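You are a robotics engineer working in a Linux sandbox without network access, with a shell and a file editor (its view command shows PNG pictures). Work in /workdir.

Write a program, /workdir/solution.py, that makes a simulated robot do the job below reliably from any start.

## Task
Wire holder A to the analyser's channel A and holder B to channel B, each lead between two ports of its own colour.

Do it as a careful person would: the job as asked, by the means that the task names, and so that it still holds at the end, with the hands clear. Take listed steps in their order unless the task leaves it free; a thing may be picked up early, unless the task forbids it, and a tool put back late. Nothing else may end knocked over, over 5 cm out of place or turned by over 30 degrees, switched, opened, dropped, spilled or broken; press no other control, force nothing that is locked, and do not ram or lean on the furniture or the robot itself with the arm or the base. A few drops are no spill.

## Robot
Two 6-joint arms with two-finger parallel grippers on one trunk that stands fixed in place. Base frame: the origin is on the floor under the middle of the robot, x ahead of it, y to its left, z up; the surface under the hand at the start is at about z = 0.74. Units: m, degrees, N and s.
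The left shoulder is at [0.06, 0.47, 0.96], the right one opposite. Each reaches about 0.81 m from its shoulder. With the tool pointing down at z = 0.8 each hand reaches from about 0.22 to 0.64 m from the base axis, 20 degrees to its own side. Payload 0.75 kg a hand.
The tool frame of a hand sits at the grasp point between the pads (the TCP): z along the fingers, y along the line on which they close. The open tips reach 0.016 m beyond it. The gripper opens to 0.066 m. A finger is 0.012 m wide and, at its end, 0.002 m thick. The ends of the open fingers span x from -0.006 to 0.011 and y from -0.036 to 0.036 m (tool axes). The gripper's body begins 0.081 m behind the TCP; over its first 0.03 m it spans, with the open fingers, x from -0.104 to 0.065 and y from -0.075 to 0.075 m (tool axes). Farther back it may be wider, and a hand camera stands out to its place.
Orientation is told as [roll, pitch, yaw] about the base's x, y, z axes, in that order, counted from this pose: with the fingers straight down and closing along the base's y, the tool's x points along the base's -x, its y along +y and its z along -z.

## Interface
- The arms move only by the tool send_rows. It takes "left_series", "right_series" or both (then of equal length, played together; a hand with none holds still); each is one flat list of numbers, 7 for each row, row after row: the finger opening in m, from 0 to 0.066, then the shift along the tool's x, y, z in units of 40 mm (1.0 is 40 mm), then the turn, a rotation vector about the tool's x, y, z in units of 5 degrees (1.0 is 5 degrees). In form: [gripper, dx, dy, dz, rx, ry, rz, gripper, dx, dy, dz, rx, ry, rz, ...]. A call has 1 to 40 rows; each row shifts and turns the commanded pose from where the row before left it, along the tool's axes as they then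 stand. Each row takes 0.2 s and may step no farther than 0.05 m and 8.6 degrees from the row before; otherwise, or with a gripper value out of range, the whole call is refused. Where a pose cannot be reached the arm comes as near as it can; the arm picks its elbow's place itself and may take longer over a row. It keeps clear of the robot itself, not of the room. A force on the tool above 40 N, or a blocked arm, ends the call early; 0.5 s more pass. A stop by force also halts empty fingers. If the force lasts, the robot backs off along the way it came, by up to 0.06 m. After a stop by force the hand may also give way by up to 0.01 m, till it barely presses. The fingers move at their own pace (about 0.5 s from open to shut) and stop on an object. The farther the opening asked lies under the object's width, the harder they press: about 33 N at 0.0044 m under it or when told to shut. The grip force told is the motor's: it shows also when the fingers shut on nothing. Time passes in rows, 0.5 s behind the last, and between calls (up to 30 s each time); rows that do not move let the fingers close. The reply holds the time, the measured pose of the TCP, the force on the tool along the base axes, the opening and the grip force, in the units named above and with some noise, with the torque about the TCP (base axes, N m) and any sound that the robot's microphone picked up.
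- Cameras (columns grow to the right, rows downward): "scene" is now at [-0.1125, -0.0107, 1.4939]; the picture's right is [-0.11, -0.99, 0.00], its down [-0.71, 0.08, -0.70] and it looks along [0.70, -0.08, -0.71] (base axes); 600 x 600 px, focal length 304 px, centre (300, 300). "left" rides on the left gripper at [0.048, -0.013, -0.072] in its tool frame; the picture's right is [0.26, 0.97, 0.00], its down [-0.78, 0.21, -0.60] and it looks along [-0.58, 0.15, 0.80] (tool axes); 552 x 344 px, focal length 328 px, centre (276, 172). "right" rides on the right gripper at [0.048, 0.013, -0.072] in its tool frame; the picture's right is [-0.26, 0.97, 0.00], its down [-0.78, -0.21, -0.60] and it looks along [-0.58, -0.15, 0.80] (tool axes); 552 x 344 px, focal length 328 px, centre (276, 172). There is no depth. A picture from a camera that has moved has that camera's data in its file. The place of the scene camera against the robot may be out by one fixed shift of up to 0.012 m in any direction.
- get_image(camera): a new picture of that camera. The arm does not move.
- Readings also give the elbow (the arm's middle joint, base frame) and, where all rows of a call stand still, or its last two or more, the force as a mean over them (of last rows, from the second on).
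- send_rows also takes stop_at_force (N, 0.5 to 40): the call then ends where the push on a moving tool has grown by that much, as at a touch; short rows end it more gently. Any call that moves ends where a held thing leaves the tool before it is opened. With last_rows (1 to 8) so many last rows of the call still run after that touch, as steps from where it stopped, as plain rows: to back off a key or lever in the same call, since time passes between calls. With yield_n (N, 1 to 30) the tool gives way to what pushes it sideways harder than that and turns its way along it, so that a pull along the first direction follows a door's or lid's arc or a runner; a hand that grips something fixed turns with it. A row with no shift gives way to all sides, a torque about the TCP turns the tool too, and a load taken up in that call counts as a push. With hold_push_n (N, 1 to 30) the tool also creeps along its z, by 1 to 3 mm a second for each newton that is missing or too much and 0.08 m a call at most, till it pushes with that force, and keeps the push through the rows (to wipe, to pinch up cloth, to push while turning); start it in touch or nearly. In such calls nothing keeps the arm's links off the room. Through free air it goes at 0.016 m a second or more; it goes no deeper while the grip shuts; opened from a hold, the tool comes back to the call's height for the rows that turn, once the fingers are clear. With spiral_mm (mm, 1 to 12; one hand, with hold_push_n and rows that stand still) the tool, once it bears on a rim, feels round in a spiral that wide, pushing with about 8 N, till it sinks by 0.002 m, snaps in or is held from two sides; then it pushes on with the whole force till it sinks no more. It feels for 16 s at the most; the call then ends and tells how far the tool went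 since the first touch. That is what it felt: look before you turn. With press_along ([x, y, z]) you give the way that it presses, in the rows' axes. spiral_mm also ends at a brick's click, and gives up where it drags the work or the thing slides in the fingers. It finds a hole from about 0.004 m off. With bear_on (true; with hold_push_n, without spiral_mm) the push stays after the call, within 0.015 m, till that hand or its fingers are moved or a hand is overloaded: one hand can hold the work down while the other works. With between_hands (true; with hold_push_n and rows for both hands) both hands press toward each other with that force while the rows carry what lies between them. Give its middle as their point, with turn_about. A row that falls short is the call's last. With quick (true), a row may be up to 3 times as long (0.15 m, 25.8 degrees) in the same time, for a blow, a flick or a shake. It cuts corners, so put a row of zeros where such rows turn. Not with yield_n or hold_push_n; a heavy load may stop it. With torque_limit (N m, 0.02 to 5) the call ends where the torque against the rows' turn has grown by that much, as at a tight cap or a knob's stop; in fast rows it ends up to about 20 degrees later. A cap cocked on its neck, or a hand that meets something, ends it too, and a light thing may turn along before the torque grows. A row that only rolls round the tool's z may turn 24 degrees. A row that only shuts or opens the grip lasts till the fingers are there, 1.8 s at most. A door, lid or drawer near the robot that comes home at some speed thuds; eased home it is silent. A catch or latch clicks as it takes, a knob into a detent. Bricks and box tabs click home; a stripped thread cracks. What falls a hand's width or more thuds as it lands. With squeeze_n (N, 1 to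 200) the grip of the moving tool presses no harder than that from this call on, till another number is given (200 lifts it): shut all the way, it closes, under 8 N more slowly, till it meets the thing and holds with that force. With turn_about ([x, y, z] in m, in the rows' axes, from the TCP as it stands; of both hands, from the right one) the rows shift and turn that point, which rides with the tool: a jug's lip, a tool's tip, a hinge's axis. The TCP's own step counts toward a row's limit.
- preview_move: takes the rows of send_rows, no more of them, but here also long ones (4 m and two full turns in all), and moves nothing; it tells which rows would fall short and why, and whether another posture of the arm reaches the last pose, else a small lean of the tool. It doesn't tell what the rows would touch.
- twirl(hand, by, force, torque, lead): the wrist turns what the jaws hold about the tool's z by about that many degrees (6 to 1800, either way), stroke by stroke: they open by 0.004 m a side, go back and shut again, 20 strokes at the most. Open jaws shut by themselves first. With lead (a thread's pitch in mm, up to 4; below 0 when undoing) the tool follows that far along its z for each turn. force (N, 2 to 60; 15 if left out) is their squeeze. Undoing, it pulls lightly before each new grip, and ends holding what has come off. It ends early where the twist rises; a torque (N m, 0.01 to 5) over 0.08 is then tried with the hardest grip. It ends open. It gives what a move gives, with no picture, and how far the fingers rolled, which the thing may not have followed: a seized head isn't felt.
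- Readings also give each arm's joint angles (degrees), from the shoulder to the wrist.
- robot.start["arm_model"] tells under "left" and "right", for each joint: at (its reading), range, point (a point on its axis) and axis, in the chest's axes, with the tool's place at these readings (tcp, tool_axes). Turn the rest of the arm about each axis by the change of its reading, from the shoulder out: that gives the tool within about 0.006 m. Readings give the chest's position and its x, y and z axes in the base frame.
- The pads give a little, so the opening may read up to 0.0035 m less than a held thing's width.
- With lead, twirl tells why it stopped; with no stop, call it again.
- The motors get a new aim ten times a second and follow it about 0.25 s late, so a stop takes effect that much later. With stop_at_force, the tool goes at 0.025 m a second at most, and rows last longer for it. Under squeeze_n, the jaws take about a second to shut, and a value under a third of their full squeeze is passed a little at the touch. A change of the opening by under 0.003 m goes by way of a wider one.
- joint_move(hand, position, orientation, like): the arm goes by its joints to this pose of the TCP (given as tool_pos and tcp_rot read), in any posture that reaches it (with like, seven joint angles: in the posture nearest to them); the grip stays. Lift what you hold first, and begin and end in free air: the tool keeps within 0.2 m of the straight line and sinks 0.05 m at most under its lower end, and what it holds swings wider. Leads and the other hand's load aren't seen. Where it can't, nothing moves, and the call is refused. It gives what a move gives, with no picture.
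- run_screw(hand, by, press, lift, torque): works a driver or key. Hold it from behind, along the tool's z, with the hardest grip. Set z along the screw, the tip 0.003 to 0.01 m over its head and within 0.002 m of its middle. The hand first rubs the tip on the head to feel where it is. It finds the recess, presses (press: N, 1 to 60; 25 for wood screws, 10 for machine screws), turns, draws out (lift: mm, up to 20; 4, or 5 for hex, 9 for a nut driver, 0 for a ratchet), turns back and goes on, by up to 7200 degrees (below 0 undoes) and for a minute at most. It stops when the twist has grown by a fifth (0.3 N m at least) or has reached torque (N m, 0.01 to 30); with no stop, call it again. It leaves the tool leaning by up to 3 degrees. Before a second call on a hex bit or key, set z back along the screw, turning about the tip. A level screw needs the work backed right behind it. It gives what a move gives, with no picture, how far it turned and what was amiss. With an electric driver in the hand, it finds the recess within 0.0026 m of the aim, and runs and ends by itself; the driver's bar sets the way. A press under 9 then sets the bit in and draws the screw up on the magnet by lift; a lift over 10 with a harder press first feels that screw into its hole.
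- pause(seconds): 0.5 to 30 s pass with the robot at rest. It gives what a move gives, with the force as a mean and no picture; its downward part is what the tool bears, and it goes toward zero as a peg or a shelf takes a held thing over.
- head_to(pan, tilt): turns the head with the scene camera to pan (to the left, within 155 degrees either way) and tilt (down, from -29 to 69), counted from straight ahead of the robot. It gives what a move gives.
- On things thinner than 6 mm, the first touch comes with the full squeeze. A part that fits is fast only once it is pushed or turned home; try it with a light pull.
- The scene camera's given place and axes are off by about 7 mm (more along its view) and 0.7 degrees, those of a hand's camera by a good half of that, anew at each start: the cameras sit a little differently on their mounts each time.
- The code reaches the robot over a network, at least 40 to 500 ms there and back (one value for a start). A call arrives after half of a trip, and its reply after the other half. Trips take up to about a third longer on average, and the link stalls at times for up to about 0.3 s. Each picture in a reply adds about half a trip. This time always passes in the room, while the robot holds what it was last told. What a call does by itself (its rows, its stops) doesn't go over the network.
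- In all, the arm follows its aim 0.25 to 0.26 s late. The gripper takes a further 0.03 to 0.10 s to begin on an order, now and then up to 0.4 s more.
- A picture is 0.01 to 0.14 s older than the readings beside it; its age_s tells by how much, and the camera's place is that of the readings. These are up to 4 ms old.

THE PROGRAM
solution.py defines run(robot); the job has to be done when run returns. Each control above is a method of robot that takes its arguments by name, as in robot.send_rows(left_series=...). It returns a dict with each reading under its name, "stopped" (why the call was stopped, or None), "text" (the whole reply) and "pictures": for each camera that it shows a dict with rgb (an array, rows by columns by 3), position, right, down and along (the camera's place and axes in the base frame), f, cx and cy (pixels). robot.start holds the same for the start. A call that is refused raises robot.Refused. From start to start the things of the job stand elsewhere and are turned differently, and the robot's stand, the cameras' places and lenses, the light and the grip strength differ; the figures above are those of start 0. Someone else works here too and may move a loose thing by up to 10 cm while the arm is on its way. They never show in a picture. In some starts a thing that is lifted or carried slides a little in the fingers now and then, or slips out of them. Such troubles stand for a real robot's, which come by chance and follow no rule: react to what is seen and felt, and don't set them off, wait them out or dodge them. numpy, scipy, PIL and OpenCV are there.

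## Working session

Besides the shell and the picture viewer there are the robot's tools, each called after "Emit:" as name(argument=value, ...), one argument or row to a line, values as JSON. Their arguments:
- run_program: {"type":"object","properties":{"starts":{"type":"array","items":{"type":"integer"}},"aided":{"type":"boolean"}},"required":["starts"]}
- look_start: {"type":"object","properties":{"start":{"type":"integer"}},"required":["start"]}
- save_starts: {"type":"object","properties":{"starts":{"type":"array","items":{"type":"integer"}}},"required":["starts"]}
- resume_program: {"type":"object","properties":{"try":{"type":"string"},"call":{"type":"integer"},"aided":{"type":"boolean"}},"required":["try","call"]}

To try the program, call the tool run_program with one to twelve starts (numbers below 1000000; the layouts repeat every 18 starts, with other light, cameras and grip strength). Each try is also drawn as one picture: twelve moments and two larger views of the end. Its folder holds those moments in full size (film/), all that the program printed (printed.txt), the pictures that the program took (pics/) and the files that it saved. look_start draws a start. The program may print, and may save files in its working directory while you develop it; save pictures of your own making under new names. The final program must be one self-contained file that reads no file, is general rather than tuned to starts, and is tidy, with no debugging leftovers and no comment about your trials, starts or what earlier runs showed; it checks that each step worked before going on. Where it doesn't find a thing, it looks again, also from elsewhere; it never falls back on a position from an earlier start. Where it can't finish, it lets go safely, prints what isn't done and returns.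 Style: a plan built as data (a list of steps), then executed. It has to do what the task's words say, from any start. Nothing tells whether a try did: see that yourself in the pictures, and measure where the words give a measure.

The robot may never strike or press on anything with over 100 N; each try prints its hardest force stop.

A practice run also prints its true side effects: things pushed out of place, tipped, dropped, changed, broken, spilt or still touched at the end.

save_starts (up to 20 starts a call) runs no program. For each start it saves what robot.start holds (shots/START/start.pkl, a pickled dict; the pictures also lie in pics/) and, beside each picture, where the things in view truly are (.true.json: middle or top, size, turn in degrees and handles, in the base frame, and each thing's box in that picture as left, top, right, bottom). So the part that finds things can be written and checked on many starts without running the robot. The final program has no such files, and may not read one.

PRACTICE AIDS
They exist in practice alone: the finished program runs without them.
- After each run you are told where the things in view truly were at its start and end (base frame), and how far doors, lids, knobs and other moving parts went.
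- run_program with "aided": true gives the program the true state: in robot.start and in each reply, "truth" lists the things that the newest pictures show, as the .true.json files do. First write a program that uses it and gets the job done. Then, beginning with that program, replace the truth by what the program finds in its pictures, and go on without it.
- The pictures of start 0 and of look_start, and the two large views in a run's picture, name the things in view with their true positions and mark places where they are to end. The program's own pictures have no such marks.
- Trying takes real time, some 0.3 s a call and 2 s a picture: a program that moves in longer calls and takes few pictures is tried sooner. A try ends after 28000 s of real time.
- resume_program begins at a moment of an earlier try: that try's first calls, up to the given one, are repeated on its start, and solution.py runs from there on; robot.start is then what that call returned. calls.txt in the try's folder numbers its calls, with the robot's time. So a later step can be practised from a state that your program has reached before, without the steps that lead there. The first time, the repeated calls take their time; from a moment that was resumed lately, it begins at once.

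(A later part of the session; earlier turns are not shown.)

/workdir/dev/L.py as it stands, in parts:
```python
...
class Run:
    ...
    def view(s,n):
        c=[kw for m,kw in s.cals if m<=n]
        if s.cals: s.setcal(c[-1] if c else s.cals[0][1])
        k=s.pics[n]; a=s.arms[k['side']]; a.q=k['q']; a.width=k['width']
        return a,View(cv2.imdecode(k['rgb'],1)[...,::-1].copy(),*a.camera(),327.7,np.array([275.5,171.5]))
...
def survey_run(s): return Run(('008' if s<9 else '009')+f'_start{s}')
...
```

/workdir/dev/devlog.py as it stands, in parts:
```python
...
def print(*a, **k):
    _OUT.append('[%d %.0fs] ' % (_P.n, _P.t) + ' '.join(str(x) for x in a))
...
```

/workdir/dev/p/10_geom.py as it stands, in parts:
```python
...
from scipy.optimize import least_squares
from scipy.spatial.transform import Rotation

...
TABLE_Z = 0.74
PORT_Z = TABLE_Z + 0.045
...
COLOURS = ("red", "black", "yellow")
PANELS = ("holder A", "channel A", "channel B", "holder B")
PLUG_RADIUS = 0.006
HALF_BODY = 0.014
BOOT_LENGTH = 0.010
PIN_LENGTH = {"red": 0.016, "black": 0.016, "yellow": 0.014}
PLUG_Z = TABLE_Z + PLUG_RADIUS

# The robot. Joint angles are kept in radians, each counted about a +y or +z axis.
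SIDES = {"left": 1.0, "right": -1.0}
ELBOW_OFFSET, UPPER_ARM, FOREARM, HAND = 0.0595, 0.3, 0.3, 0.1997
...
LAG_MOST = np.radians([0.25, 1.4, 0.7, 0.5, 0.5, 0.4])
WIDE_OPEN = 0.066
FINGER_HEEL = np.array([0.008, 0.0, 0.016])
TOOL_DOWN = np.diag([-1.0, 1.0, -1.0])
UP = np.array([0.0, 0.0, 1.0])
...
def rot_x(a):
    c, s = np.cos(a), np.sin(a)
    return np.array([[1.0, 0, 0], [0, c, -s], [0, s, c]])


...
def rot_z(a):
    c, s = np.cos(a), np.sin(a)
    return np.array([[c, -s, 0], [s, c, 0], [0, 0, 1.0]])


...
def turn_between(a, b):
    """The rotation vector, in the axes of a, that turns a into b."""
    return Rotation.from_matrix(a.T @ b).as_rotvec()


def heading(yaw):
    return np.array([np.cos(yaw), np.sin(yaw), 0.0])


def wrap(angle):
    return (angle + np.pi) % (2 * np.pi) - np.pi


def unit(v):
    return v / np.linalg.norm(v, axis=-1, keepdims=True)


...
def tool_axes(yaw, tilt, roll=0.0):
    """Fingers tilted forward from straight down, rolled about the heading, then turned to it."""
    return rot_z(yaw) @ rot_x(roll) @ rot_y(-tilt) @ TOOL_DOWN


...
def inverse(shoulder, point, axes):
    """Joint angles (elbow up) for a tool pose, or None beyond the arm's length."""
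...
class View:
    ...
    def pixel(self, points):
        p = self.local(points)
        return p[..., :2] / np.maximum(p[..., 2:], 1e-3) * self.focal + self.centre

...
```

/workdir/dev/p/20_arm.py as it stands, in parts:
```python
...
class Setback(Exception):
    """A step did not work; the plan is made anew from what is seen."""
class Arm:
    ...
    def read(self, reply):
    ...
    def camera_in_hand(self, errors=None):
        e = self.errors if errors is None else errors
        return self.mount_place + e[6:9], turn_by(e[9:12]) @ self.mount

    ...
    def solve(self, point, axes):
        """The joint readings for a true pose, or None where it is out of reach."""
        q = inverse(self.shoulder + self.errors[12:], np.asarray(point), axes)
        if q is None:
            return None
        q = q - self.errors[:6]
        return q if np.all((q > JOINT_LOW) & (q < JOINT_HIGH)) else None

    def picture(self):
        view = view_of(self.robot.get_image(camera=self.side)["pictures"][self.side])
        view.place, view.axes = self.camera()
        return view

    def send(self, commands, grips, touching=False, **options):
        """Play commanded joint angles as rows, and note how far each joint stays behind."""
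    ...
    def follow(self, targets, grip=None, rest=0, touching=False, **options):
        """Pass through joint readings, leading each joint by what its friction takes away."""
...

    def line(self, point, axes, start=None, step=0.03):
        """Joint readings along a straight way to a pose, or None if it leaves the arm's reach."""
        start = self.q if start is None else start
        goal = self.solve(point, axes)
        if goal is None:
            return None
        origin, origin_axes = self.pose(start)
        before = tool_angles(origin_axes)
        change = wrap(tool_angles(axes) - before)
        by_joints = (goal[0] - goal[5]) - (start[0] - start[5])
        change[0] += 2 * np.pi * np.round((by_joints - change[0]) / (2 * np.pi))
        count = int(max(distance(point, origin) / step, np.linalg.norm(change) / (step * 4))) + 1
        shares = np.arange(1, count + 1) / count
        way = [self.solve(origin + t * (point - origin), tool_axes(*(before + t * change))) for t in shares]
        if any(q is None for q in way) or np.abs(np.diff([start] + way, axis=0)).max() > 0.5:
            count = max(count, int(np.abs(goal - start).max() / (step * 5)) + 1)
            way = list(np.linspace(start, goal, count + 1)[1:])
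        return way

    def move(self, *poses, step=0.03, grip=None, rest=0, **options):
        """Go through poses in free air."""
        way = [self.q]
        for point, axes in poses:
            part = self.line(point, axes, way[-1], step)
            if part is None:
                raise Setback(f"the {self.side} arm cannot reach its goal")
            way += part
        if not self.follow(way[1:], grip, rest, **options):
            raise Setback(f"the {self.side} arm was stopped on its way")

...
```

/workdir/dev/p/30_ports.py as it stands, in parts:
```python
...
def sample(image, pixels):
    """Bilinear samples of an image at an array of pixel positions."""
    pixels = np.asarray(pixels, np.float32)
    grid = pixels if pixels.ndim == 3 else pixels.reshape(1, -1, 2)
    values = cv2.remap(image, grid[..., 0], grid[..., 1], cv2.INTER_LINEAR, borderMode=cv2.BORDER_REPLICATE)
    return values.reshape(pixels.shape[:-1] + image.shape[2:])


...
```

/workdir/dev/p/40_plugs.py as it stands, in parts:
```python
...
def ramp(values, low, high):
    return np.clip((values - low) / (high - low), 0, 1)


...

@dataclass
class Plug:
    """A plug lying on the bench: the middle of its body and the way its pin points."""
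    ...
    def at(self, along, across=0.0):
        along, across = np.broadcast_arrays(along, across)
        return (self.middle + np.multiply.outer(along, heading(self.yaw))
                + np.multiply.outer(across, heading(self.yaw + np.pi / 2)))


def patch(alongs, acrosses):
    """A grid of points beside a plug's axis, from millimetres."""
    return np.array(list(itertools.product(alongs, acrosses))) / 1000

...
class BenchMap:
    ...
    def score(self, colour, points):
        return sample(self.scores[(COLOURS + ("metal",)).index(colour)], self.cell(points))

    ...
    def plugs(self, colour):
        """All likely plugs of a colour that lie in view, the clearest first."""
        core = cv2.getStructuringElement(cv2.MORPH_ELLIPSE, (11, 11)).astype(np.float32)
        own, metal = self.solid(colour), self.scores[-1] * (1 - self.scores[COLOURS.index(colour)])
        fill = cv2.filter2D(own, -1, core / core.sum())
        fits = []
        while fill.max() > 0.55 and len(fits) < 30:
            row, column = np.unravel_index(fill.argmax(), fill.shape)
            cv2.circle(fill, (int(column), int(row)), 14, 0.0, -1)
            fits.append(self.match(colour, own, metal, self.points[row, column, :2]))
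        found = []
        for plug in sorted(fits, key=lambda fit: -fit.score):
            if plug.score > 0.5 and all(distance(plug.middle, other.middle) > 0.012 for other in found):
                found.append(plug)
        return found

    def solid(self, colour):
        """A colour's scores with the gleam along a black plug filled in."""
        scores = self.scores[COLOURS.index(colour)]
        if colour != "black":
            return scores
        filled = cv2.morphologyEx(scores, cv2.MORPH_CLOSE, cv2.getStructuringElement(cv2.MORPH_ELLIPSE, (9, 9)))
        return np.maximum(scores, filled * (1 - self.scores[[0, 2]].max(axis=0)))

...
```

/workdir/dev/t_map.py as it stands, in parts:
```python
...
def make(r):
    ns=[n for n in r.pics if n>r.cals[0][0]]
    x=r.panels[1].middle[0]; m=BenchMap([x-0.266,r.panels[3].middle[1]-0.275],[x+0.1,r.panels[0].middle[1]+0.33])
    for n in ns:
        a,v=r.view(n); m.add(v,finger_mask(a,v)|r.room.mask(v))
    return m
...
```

View /tmp/a.png

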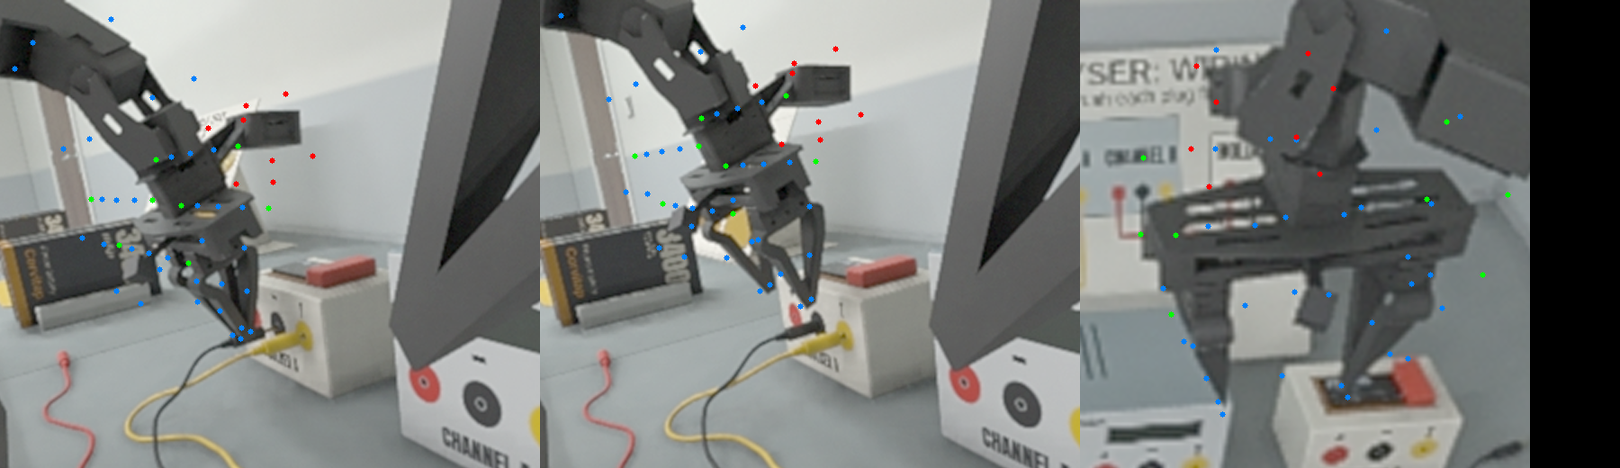

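```bash
cd /workdir/dev; python3 - <<'EOF'
s=open('p/10_geom.py').read()
s=s.replace("from scipy.spatial.transform import Rotation","from scipy.sparse import coo_matrix\nfrom scipy.sparse.csgraph import dijkstra\nfrom scipy.spatial.transform import Rotation")
s=s.replace("PLUG_Z = TABLE_Z + PLUG_RADIUS\n","PLUG_Z = TABLE_Z + PLUG_RADIUS\nCABLE_LENGTH = 0.3\nBENCH_DEPTH = 0.266\n")
s=s.replace("WIDE_OPEN = 0.066\n","STIFFNESS = np.array([135.0, 260.0, 400.0, 70.0, 200.0, 30.0])  # N m per radian\nWIDE_OPEN = 0.066\n")
s=s.rstrip('\n')+'''


@dataclass(frozen=True)
class Port:
    panel: int
    colour: str

    def __str__(self):
        return f"the {self.colour} port of {PANELS[self.panel]}"

    def partner(self):
        """The port that the other end of this port's lead belongs in."""
        return Port(self.panel ^ 1, self.colour)


ALL_PORTS = [Port(panel, colour) for panel in range(len(PANELS)) for colour in COLOURS]


'''
open('p/10_geom.py','w').write(s)

s=open('p/20_arm.py').read()
s=s.replace('''    def picture(self):''','''    def jacobian(self, q):
        """How the tool shifts and turns, in the bench's axes, with each joint."""
        point, axes = self.pose(q)
        nearby = [self.pose(q + step) for step in 1e-5 * np.eye(6)]
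        return np.array([np.r_[p - point, axes @ turn_between(axes, a)] for p, a in nearby]).T / 1e-5

    def aim(self, target, axes, reach, row=172):
        """The pose in which the camera sees a target from a distance, in a row of its picture."""
        place, turn = self.camera_in_hand()
        return target - axes @ (place + reach * unit(turn @ [0.0, (row - 172) / 328, 1.0])), axes

    def picture(self):''')
old=s[s.index("    def move(self"):]
new='''    def way(self, poses, step=0.03):
        """Joint readings along straight ways through poses, or None if one is out of reach."""
        way = [self.q]
        for point, axes in poses:
            part = self.line(point, axes, way[-1], step)
            if part is None:
                return None
            way += part
        return way[1:]

    def go(self, way, **options):
        if way is None:
            raise Setback(f"the {self.side} arm cannot reach its goal")
        if not self.follow(way, **options):
            raise Setback(f"the {self.side} arm was stopped on its way: {self.reply['stopped']}")

    def move(self, *poses, step=0.03, **options):
        self.go(self.way(poses, step), **options)

    def settle(self, point, axes, tolerance, tries=3):
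        """Go to a pose close by, correcting what the joints fall short; tell what is left."""
        for _ in range(tries):
            self.move((point, axes), step=0.006)
            if distance(self.pose()[0], point) < tolerance:
                break
        return self.pose()[0] - point

    def set_grip(self, opening, rest=3):
        self.send([self.q + self.lag] * rest, [opening] * rest, touching=True)

    def relax(self):
        """Stop pressing on what the hand touches."""
        self.send([self.q], [self.grip])


'''
s=s.replace(old,new)
s=s.replace('''    def line(self, point, axes, start=None, step=0.03):
        """Joint readings along a straight way to a pose, or None if it leaves the arm's reach."""
        start = self.q if start is None else start
''','''    def line(self, point, axes, start, step):
        """Joint readings up to a pose: along a straight line where the wrist allows it, else evenly."""
''')
open('p/20_arm.py','w').write(s)

s=open('p/40_plugs.py').read()
s=s.replace("all(distance(plug.middle, other.middle) > 0.012 for other in found)","not any(plug.overlaps(other) for other in found)")
s=s.replace('''                + np.multiply.outer(across, heading(self.yaw + np.pi / 2)))
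''','''                + np.multiply.outer(across, heading(self.yaw + np.pi / 2)))

    def overlaps(self, other):
        along = np.linspace(-HALF_BODY, HALF_BODY, 8)
        return np.linalg.norm(self.at(along)[:, None] - other.at(along), axis=-1).min() < 0.007
''')
s=s.rstrip('\n')+'''


# ---------------------------------------------------------------- following the cables

@dataclass
class Lead:
    """Two ends, each a loose Plug or the Port that it is in, and the cable from one to the other."""
    ends: tuple
    cable: np.ndarray
    score: float


class CableFinder:
    """Finds the cheapest ways over a map, where only a cable of one colour is cheap."""

    STRIDE = 2

    def __init__(self, bench, colour):
        thin = (slice(None, None, self.STRIDE),) * 2
        own = cv2.dilate(bench.solid(colour), np.ones((2, 2)))[thin]
        hidden = cv2.dilate(np.maximum(bench.scores[:3].max(axis=0), bench.steepness == 0), np.ones((3, 3)))[thin]
        self.cost = (1 + 2 * (1 - own) + 20 * (1 - np.maximum(own, hidden))).ravel()
        self.points = bench.points[thin].reshape(-1, 3)
        index = np.arange(own.size).reshape(own.shape)
        pairs = [(index[1:], index[:-1]), (index[:, 1:], index[:, :-1]),
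                 (index[1:, 1:], index[:-1, :-1]), (index[1:, :-1], index[:-1, 1:])]
        a, b = (np.concatenate([pair[side].ravel() for pair in pairs]) for side in (0, 1))
        lengths = np.linalg.norm(self.points[a] - self.points[b], axis=1)
        self.graph = coo_matrix((lengths * (self.cost[a] + self.cost[b]) / 2, (a, b)), (own.size,) * 2).tocsr()

    def node(self, point):
        return int(np.argmin(np.sum((self.points[:, :2] - point[:2]) ** 2, axis=1)))

    def ways(self, start, goals):
        """For each goal, the way to it and how much more it costs than plain cable; None if too dear."""
        costs, before = dijkstra(self.graph, directed=False, indices=self.node(start), return_predecessors=True,
                                 limit=2.0)
        for goal in goals:
            nodes = [self.node(goal)]
            while before[nodes[-1]] >= 0:
                nodes.append(before[nodes[-1]])
            way = self.points[nodes[::-1]].astype(float)
            yield (way, costs[nodes[0]] - length(way)) if len(nodes) > 1 else None


def length(line):
    return np.linalg.norm(np.diff(line, axis=0), axis=1).sum()


def evenly(line, spacing):
    run = np.r_[0, np.cumsum(np.linalg.norm(np.diff(line, axis=0), axis=1))]
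    stations = np.linspace(0, run[-1], int(run[-1] / spacing) + 2)
    return np.stack([np.interp(stations, run, coordinate) for coordinate in line.T], axis=1)


def kinks(line):
    """By how many radians in all a line bends more sharply than a cable would."""
    steps = np.diff(evenly(line, 0.012), axis=0)
    return np.maximum(np.abs(wrap(np.diff(np.arctan2(steps[:, 1], steps[:, 0])))) - 0.8, 0).sum()


def find_leads(bench, room, colour):
    """The unfinished leads of a colour, and the clear plugs whose other end is not found."""
    waiting = [port for port in room.plugged if port.colour == colour and port.partner() not in room.plugged]
    unfinished = sum(not {Port(i, colour), Port(i + 1, colour)} <= room.plugged for i in (0, 2))
    loose = bench.plugs(colour)[:8] if unfinished else []
    ends = waiting + loose
    shapes = [room.plug_in(end) for end in waiting] + loose
    boots = [shape.at(-HALF_BODY - BOOT_LENGTH) for shape in shapes]
    finder, leads = CableFinder(bench, colour), []
    for i in range(len(ends) - 1):
        others = range(max(i + 1, len(waiting)), len(ends))
        for j, found in zip(others, finder.ways(boots[i], [boots[j] for j in others])):
            if found is None:
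                continue
            cable, extra = evenly(found[0], 0.006), found[1]
            spare = length(cable) - CABLE_LENGTH
            if i < len(waiting):
                doubt = 0.8 * extra + 8 * max(spare - 0.04, -spare - 0.12, 0)
                doubt += 0.3 * kinks(np.vstack([cable[min(8, len(cable) - 1):], shapes[j].middle]))
            else:
                doubt = 2 * extra + 8 * max(abs(spare) - 0.025, 0)
                doubt += 0.3 * kinks(np.vstack([shapes[i].middle, cable, shapes[j].middle]))
            leads.append(Lead((ends[i], ends[j]), cable, min(shapes[i].score, shapes[j].score) - doubt))
    choices = [choice for count in range(unfinished + 1) for choice in itertools.combinations(leads, count)
               if len({id(end) for lead in choice for end in lead.ends}) == 2 * count
               and sum(isinstance(lead.ends[0], Plug) for lead in choice) <= unfinished - len(waiting)]
    best = max(choices, key=lambda choice: sum(lead.score - 0.2 for lead in choice))
    taken = {id(end) for lead in best for end in lead.ends}
    return list(best), [plug for plug in loose if id(plug) not in taken and plug.score > 0.85]


'''
s=s.replace("@dataclass\nclass Plug:","@dataclass(eq=False)\nclass Plug:").replace("@dataclass\nclass Lead:","@dataclass(eq=False)\nclass Lead:")
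open('p/40_plugs.py','w').write(s)
EOF
cat > p/50_room.py <<'EOF'
# ---------------------------------------------------------------- keeping clear

def block(*spans, spacing=0.025):
    """A grid of points over a block."""
    return np.array(list(itertools.product(*(np.linspace(a, b, int(abs(b - a) / spacing) + 2) for a, b in spans))))


FINGER = np.array([[x, y * (0.002 + 0.42 * up), 0.016 - up] for up in np.arange(0, 0.072, 0.006)
                   for x in (-0.0022 - 0.22 * up, 0.003, 0.008 + 0.22 * up) for y in (0, 1)])
HAND_BODY = np.vstack([block((-0.027, 0.022), (-0.075, 0.075), (-0.081, -0.104)),
                       block((-0.104, -0.07), (-0.024, 0.024), (-0.09, -0.13)),
                       block((0.04, 0.064), (-0.024, 0.024), (-0.066, -0.09)),
                       block((-0.035, 0.035), (-0.035, 0.035), (-0.13, -0.23), spacing=0.08)])


def hand_points(opening):
    """Points, in the tool frame, on the fingers, the rail, the cameras and the wrist."""
    finger = FINGER + [0, opening / 2, 0]
    return np.vstack([finger, finger * [1, -1, 1], HAND_BODY])


class Room:
    """The panels, which of their ports hold a plug, and all that a hand has to keep clear of."""

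    def __init__(self, panels):
        self.panels = panels
        self.plugged = set()

    def place(self, port):
        return self.panels[port.panel].port(port.colour)

    def axis(self, port):
        return heading(self.panels[port.panel].yaw)

    def plug_in(self, port):
        """A plug that is fully home in a port."""
        return Plug(port.colour, self.place(port) - HALF_BODY * self.axis(port), self.panels[port.panel].yaw, 1.2)

    def bench(self):
        """The corners of the part of the bench on which the leads lie."""
        face = np.mean([panel.middle[0] for panel in self.panels])
        return (np.array([face - BENCH_DEPTH, self.panels[-1].middle[1] - 0.28]),
                np.array([face + 0.12, self.panels[0].middle[1] + 0.33]))

    def boxes(self):
        """Holders, analyser, seated plugs, the deck and the bench's clutter, as (origin, axes, low, high)."""
        holder_a, channel_a, channel_b, holder_b = self.panels
        width = distance(channel_a.middle, channel_b.middle) / 2 + 0.064
        cases = [(holder_a.middle, holder_a.yaw, 0.066, 0.1, 0.045),
                 ((channel_a.middle + channel_b.middle) / 2, channel_a.yaw, width, 0.16, 0.075),
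                 (holder_b.middle, holder_b.yaw, 0.066, 0.1, 0.045)]
        boxes = [(origin, rot_z(yaw), (0.0, -half, TABLE_Z - PORT_Z), (depth, half, top))
                 for origin, yaw, half, depth, top in cases]
        boxes += [(self.place(port), rot_z(self.panels[port.panel].yaw), (-0.038, -0.006, -0.007), (0, 0.006, 0.006))
                  for port in self.plugged]
        low, high = self.bench()
        return boxes + [(np.zeros(3), np.eye(3), (-0.3, -0.6, TABLE_Z), (0.175, 0.6, 0.84)),
                        (np.zeros(3), np.eye(3), (low[0], high[1] + 0.01, TABLE_Z), (high[0], high[1] + 0.2, 0.88))]

    def distance(self, points):
        """How far each point is from the nearest box; below zero inside one."""
        origins, axes, lows, highs = (np.array(part)[:, None] for part in zip(*self.boxes()))
        local = (points - origins) @ axes[:, 0]
        outside = np.maximum(lows - local, local - highs)
        return (np.linalg.norm(np.maximum(outside, 0), axis=-1) + np.minimum(outside.max(axis=-1), 0)).min(axis=0)

    def clearance(self, pose, opening, held=()):
        """The gap between a hand, with the points of what it holds, and the boxes."""
        points = pose[0] + np.vstack([hand_points(opening), *held]) @ pose[1].T
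        return min(self.distance(points).min(), points[2 * len(FINGER):, 2].min() - TABLE_Z)

    def mask(self, view):
        """The pixels in which a box hides the bench."""
        mask = np.zeros(view.rgb.shape[:2], np.uint8)
        for origin, axes, low, high in self.boxes():
            points = origin + block(*zip(low, high), spacing=0.04) @ axes.T
            points = points[view.local(points)[:, 2] > 0.02]
            if len(points):
                cv2.fillConvexPoly(mask, cv2.convexHull(np.round(view.pixel(points)).astype(np.int32)), 1)
        return cv2.dilate(mask, np.ones((5, 5))) > 0


EOF
cat > p/60_plan.py <<'EOF'
# ---------------------------------------------------------------- choosing grips

@dataclass
class Hold:
    """Where a held plug is in the tool frame: the middle of its body and the way its pin points."""
    colour: str
    middle: np.ndarray
    pointing: np.ndarray

    @classmethod
    def of(cls, plug, pose):
        """Shut fingers bring a plug into their middle plane."""
        flat = np.array([1.0, 0.0, 1.0])
        return cls(plug.colour, flat * ((plug.middle - pose[0]) @ pose[1]), unit(flat * (heading(plug.yaw) @ pose[1])))

    def tip(self):
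        return self.middle + self.pointing * (HALF_BODY + PIN_LENGTH[self.colour])

    def pose_for(self, middle, yaw, roll=0.0):
        """The hand's pose that has the plug level at a place."""
        axes = tool_axes(yaw, np.arctan2(self.pointing[2], -self.pointing[0]), roll)
        return middle - axes @ self.middle, axes

    def pose_at(self, room, port, depth, roll):
        """The hand's pose that has the pin's tip on a port's axis, at a depth in its hole."""
        middle = room.place(port) + room.axis(port) * (depth - HALF_BODY - PIN_LENGTH[self.colour])
        return self.pose_for(middle, room.panels[port.panel].yaw, roll)


@dataclass
class Grip:
    """A way to take a lying thing: the hand's lean, where along it the fingers' heels go, their opening."""
    arm: Arm
    tilt: float
    roll: float
    ahead: float
    opening: float
    cost: float = 0.0

    def pose(self, plug, above=0.0, radius=PLUG_RADIUS):
        """With the fingers just down on the bench, or drawn back from there by above."""
        axes = tool_axes(plug.yaw, self.tilt, self.roll)
        down = rot_z(plug.yaw) @ rot_x(self.roll) @ -UP
        depth = (radius - 0.0004 - (radius + 0.002) * abs(np.sin(self.roll))) / np.cos(self.roll)
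        centre = np.r_[plug.at(self.ahead)[:2], TABLE_Z + radius]
        return centre + down * (depth - above) - axes @ FINGER_HEEL, axes


def strain(arm, pose):
    """From 0 for an easy posture upward; infinite where the arm cannot work."""
    q = arm.solve(*pose)
    if q is None:
        return np.inf
    lift, elbow, wrist = np.degrees(q[[1, 2, 4]])
    if lift > 65 or elbow < 26 or wrist < 18:
        return np.inf
    return ramp(elbow, 55, 26) + ramp(wrist, 30, 18)


def best_seat(room, arm, hold, port):
    """The cost of the best way to push a held plug into a port, and the hand's roll about the plug."""
    best = (np.inf, 0.0)
    for roll in np.radians([0, 10, -10, 20, -20, 30, -30, 40, -40]):
        cost = (roll / 0.5) ** 2
        if cost < best[0]:
            poses = [hold.pose_at(room, port, depth, roll) for depth in (PIN_LENGTH[port.colour], -0.03)]
            cost += max(strain(arm, pose) for pose in poses)
        if cost < best[0] and room.clearance(poses[0], 0.02) > 0.003:
            best = (cost, roll)
    return best


def crowding(bench, plug, ahead, opening, radius=PLUG_RADIUS):
    """How much of the bench under and between the fingers is taken up by something else."""
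    along = np.arange(ahead - 0.003, ahead + 0.0115, 0.002)[:, None]
    across = np.linspace(radius + 0.0025, opening / 2 + 0.004, 4)
    return max(np.mean(np.max([bench.score(c, plug.at(along, side * across)) for c in COLOURS], axis=0))
               for side in (-1, 1))


def covering(bench, plug):
    """How much of a plug lies under a lead of another colour."""
    points = plug.at(np.arange(-0.014, 0.013, 0.002)[:, None], np.array([-0.003, 0.0, 0.003]))
    others = [bench.score(colour, points) for colour in ("red", "yellow") if colour != plug.colour]
    return np.mean(np.max(others, axis=0) if plug.colour == "black" else 1 - bench.score(plug.colour, points))


def best_grip(room, bench, arms, plug, port=None, radius=PLUG_RADIUS):
    """The best grip on a lying plug, with which the same arm can also seat it if a port is given; or None."""
    spans = [(8 * crowding(bench, plug, ahead, opening, radius) + 40 * abs(ahead + 0.004) + extra, ahead, opening)
             for ahead in (-0.004, -0.007, -0.01, -0.001)
             for extra, opening in ((0.0, 2 * radius + 0.011), (0.3, 2 * radius + 0.006))]
    cost, ahead, opening = min(spans)
    options = sorted(((tilt - 18) ** 2 / 400 + (roll / 20) ** 2, tilt, roll)
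                     for tilt in (18, 11, 26, 34) for roll in (0, 8, -8, 16, -16, 24, -24, 31, -31))
    best = None
    for arm in arms:
        seats = {}
        for extra, tilt, roll in options:
            grip = Grip(arm, np.radians(tilt), np.radians(roll), ahead, opening, cost + extra)
            if best and grip.cost >= best.cost:
                break
            pose = grip.pose(plug, radius=radius)
            grip.cost += max(strain(arm, pose), strain(arm, grip.pose(plug, 0.03, radius)))
            if port and grip.cost < np.inf:
                if tilt not in seats:
                    seats[tilt] = best_seat(room, arm, Hold.of(plug, pose), port)[0]
                grip.cost += seats[tilt]
            if grip.cost < (best.cost if best else np.inf) and room.clearance(pose, opening) > 0.006:
                best = grip
    return best


EOF
cat > t_plan.py <<'EOF'
from t_map import *
for s in range(18):
    if s==9: continue
    r=survey_run(s); m=make(r); arms=list(r.arms.values()); t0=time.time(); out=[]
    for c in COLOURS:
        leads,single=find_leads(m,r.room,c)
        leads.sort(key=lambda l:-l.cable[:,1].mean())
        for l in leads:
            side=0 if l.cable[:,1].mean()>r.panels[1].middle[1]-0.085 else 2
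            ends=sorted(l.ends,key=lambda p:-p.middle[1]); t='%s%.1f/%.0f'%(c[0],l.score,length(l.cable)*100)
            for k,p in enumerate(ends):
                g=best_grip(r.room,m,arms,p,Port(side+k,c))
                if g is None: t+=' HAND' if best_grip(r.room,m,arms,p) else ' NONE'
                elif g.cost>1.5 or covering(m,p)>0.1: t+=' %s%.1f(r%.0f,c%.1f,v%.1f)'%(g.arm.side[0],g.cost,np.degrees(g.roll),crowding(m,p,g.ahead,g.opening),covering(m,p))
            out.append(t)
        out+=['SINGLE '+c]*len(single)
    print(s,' | '.join(out),'%.1fs'%(time.time()-t0))
EOF
OMP_NUM_THREADS=1 python3 t_plan.py
```

```text
0 r1.1/30 l2.3(r0,c0.2,v0.0) | r1.1/30 | b0.7/30 | b0.9/30 NONE | SINGLE yellow | SINGLE yellow | SINGLE yellow | SINGLE yellow 1.1s
1 r1.2/30 | r0.8/30 r2.5(r-31,c0.0,v0.0) | b1.1/29 | b1.1/29 | y0.4/30 l1.7(r8,c0.0,v0.0) | SINGLE yellow | SINGLE yellow 0.9s
2 r1.2/30 | r1.2/30 | b1.1/29 | b1.1/30 | SINGLE yellow | SINGLE yellow | SINGLE yellow | SINGLE yellow 0.8s
3 r0.6/30 | r1.2/30 | b1.1/30 | b1.2/29 | SINGLE yellow | SINGLE yellow | SINGLE yellow | SINGLE yellow 0.8s
4 r1.2/30 | r1.1/30 | b1.0/30 l1.7(r16,c0.0,v0.0) | b1.1/30 r1.5(r16,c0.0,v0.0) | SINGLE yellow | SINGLE yellow | SINGLE yellow | SINGLE yellow 0.9s
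5 r1.2/30 | r1.1/30 r2.4(r8,c0.3,v0.0) | b1.0/29 l1.7(r8,c0.0,v0.0) | b1.1/29 | y0.8/29 | SINGLE yellow | SINGLE yellow 0.9s
6 r1.2/30 | r1.2/29 r2.3(r-24,c0.0,v0.0) | b1.1/29 | b1.0/29 r4.6(r8,c0.5,v0.0) | SINGLE yellow | SINGLE yellow | SINGLE yellow | SINGLE yellow 1.0s
7 r1.2/30 | r1.2/30 | b1.0/29 r3.1(r0,c0.4,v0.0) | b1.1/30 | y0.6/29 | SINGLE yellow | SINGLE yellow 1.2s
8 r1.2/30 | r1.2/30 r3.3(r0,c0.4,v0.0) | b1.1/29 l2.5(r31,c0.0,v0.0) | b1.1/29 | y0.5/29 | SINGLE yellow | SINGLE yellow 0.8s
10 r0.4/30 r1.7(r8,c0.1,v0.0) | r1.2/30 | b1.1/29 | b1.0/29 NONE | SINGLE yellow | SINGLE yellow | SINGLE yellow | SINGLE yellow 1.0s
11 r1.1/30 | r1.2/30 | b0.4/29 l4.5(r0,c0.5,v0.0) | b1.1/29 | SINGLE yellow | SINGLE yellow | SINGLE yellow | SINGLE yellow 0.9s
12 r1.2/30 | r1.2/30 | b1.1/29 | b1.0/30 r2.5(r0,c0.2,v0.0) | y0.6/30 | SINGLE yellow | SINGLE yellow 0.8s
13 r1.1/30 | r1.1/30 | b1.1/29 | b1.2/29 r1.8(r-16,c0.0,v0.0) r1.9(r16,c0.0,v0.0) | SINGLE yellow | SINGLE yellow | SINGLE yellow | SINGLE yellow 0.8s
14 r1.2/30 | r1.2/30 NONE | b1.1/29 | b1.1/30 | SINGLE yellow | SINGLE yellow | SINGLE yellow | SINGLE yellow 0.9s
15 r1.2/30 | r1.0/30 | b1.1/29 | b0.6/30 r2.5(r0,c0.3,v0.0) | SINGLE yellow | SINGLE yellow | SINGLE yellow | SINGLE yellow 0.9s
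16 r1.2/30 | r1.2/30 | b1.0/29 r1.6(r24,c0.0,v0.0) | b1.1/29 | SINGLE yellow | SINGLE yellow | SINGLE yellow | SINGLE yellow 0.9s
17 r1.0/30 | r1.1/30 | b1.0/29 l3.4(r24,c0.2,v0.0) | b1.0/29 | SINGLE yellow | SINGLE yellow | SINGLE yellow | SINGLE yellow 0.9s
```

```bash
cd /workdir/dev; OMP_NUM_THREADS=1 python3 - <<'EOF'
from t_map import *
r=survey_run(2); m=make(r); ps=m.plugs('yellow'); print([(p.middle[:2].round(3),int(np.degrees(p.yaw)),round(float(p.score),2)) for p in ps])
ps.sort(key=lambda p:-p.middle[1]); f=CableFinder(m,'yellow')
for w in f.ways(ps[0].at(-.024),[ps[1].at(-.024)]): print(length(w[0]),w[1],kinks(w[0]),m.score('yellow',w[0][::10]).round(1))
a,v=r.view(max(r.pics)); p=ps[-1]; im=v.rgb.astype(np.float32); b=np.median(im[:100].reshape(-1,3),0)
for s in (0,-0.02,-0.03,0.022): print(s,(sample(im,v.pixel(p.at(np.array([s]))))+4)/(b+4))
for s,c,i in ((14,'red',1),(0,'black',1),(10,'black',1)):
    r=survey_run(s); m=make(r); a=r.arms['right']; l=sorted(find_leads(m,r.room,c)[0],key=lambda l:-l.cable[:,1].mean())[1]
    for p in l.ends:
      if best_grip(r.room,m,[a],p) is None:
        print(s,p.middle,np.degrees(p.yaw),r.panels[3].middle)
        for tilt,roll in ((18,0),(18,16),(18,-16),(11,31),(11,-31),(26,-24)):
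            P=Grip(a,np.radians(tilt),np.radians(roll),-.004,.018).pose(p); q=inverse(a.shoulder,*P); print('  ',tilt,roll,q if q is None else np.degrees(q).round(0),round(r.room.clearance(P,.018),3))
EOF
```

```text
[(array([0.525, 0.172]), 84, 1.17), (array([ 0.452, -0.344]), 86, 1.16), (array([ 0.484, -0.152]), -97, 1.09), (array([ 0.427, -0.668]), -95, 0.94)]Traceback (most recent call last):
  File "<stdin>", line 4, in <module>
TypeError: 'NoneType' object is not subscriptable
```

```bash
cd /workdir/dev; OMP_NUM_THREADS=1 python3 - <<'EOF'
from t_map import *
r=survey_run(2); m=make(r); ps=m.plugs('yellow'); ps.sort(key=lambda p:-p.middle[1])
a,v=r.view(max(r.pics)); p=ps[-1]; im=v.rgb.astype(np.float32); b=np.median(im[:100].reshape(-1,3),0)
for s in (0,-0.02,-0.03,-0.04,0.022): print(s,((sample(im,v.pixel(p.at(np.array([s]))))+4)/(b+4)).round(2), m.score('yellow',p.at(np.array([s]))))
for s,c,i in ((14,'red',1),(0,'black',1),(10,'black',1)):
    r=survey_run(s); m=make(r); a=r.arms['right']; l=sorted(find_leads(m,r.room,c)[0],key=lambda l:-l.cable[:,1].mean())[1]
    for p in l.ends:
      if best_grip(r.room,m,[a],p) is None:
        print(s,p.middle,np.degrees(p.yaw),r.panels[3].middle)
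        for tilt,roll in ((18,0),(18,16),(18,-16),(11,31),(11,-31),(26,-24)):
            P=Grip(a,np.radians(tilt),np.radians(roll),-.004,.018).pose(p); q=inverse(a.shoulder,*P); print('  ',tilt,roll,q if q is None else np.degrees(q).round(0),round(r.room.clearance(P,.018),3))
EOF
```

```text
0 [[1.6  1.25 0.27]] [1.]
-0.02 [[1.64 1.29 0.35]] [1.]
-0.03 [[1.6  1.3  0.57]] [0.7112]
-0.04 [[1.19 0.97 0.42]] [0.702]
0.022 [[0.94 0.93 0.93]] [0.]
14 [ 0.404  -0.1061  0.746 ] 91.99999999999997 [ 0.4562 -0.3431  0.785 ]
   18 0 [ 41.  40.  93.  23.  38. -68.] -0.023
   18 16 [ 37.  47.  79.  28.  59. -68.] -0.044
   18 -16 [ 46.  35. 104.   8.  17. -56.] 0.003
   11 31 [ 36.  61.  55.  26.  86. -60.] -0.055
   11 -31 [ 54.  36. 108. -66.  18.  20.] 0.035
   26 -24 [  45.   34.  113.  112.    4. -163.] 0.015
0 [ 0.5319 -0.5321  0.746 ] -72.0 [ 0.507  -0.3921  0.785 ]
   18 0 [ -0.  39.  95. -25.  43.  90.] -0.012
   18 16 [ -3.  33. 109. -34.  20. 102.] -0.007
   18 -16 [  2.  48.  78. -24.  66.  83.] -0.017
   11 31 [-10.  32. 118. 113.   4. -46.] 0.014
   11 -31 [  1.  61.  54. -19.  92.  74.] -0.018
   26 -24 [  5.  53.  72. -32.  75.  85.] -0.031
10 [ 0.4288 -0.1637  0.746 ] 84.00000000000001 [ 0.4558 -0.4907  0.785 ]
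   18 0 [ 34.  37.  99.  25.  35. -69.] -0.032
   18 16 [ 30.  44.  86.  29.  56. -70.] -0.054
   18 -16 [ 39.  33. 110.   8.  14. -54.] -0.012
   11 31 [ 29.  56.  65.  27.  80. -62.] -0.058
   11 -31 [ 48.  33. 113. -74.  18.  29.] 0.014
   26 -24 [ 39.  32. 118. 145.   6. 164.] -0.002
```

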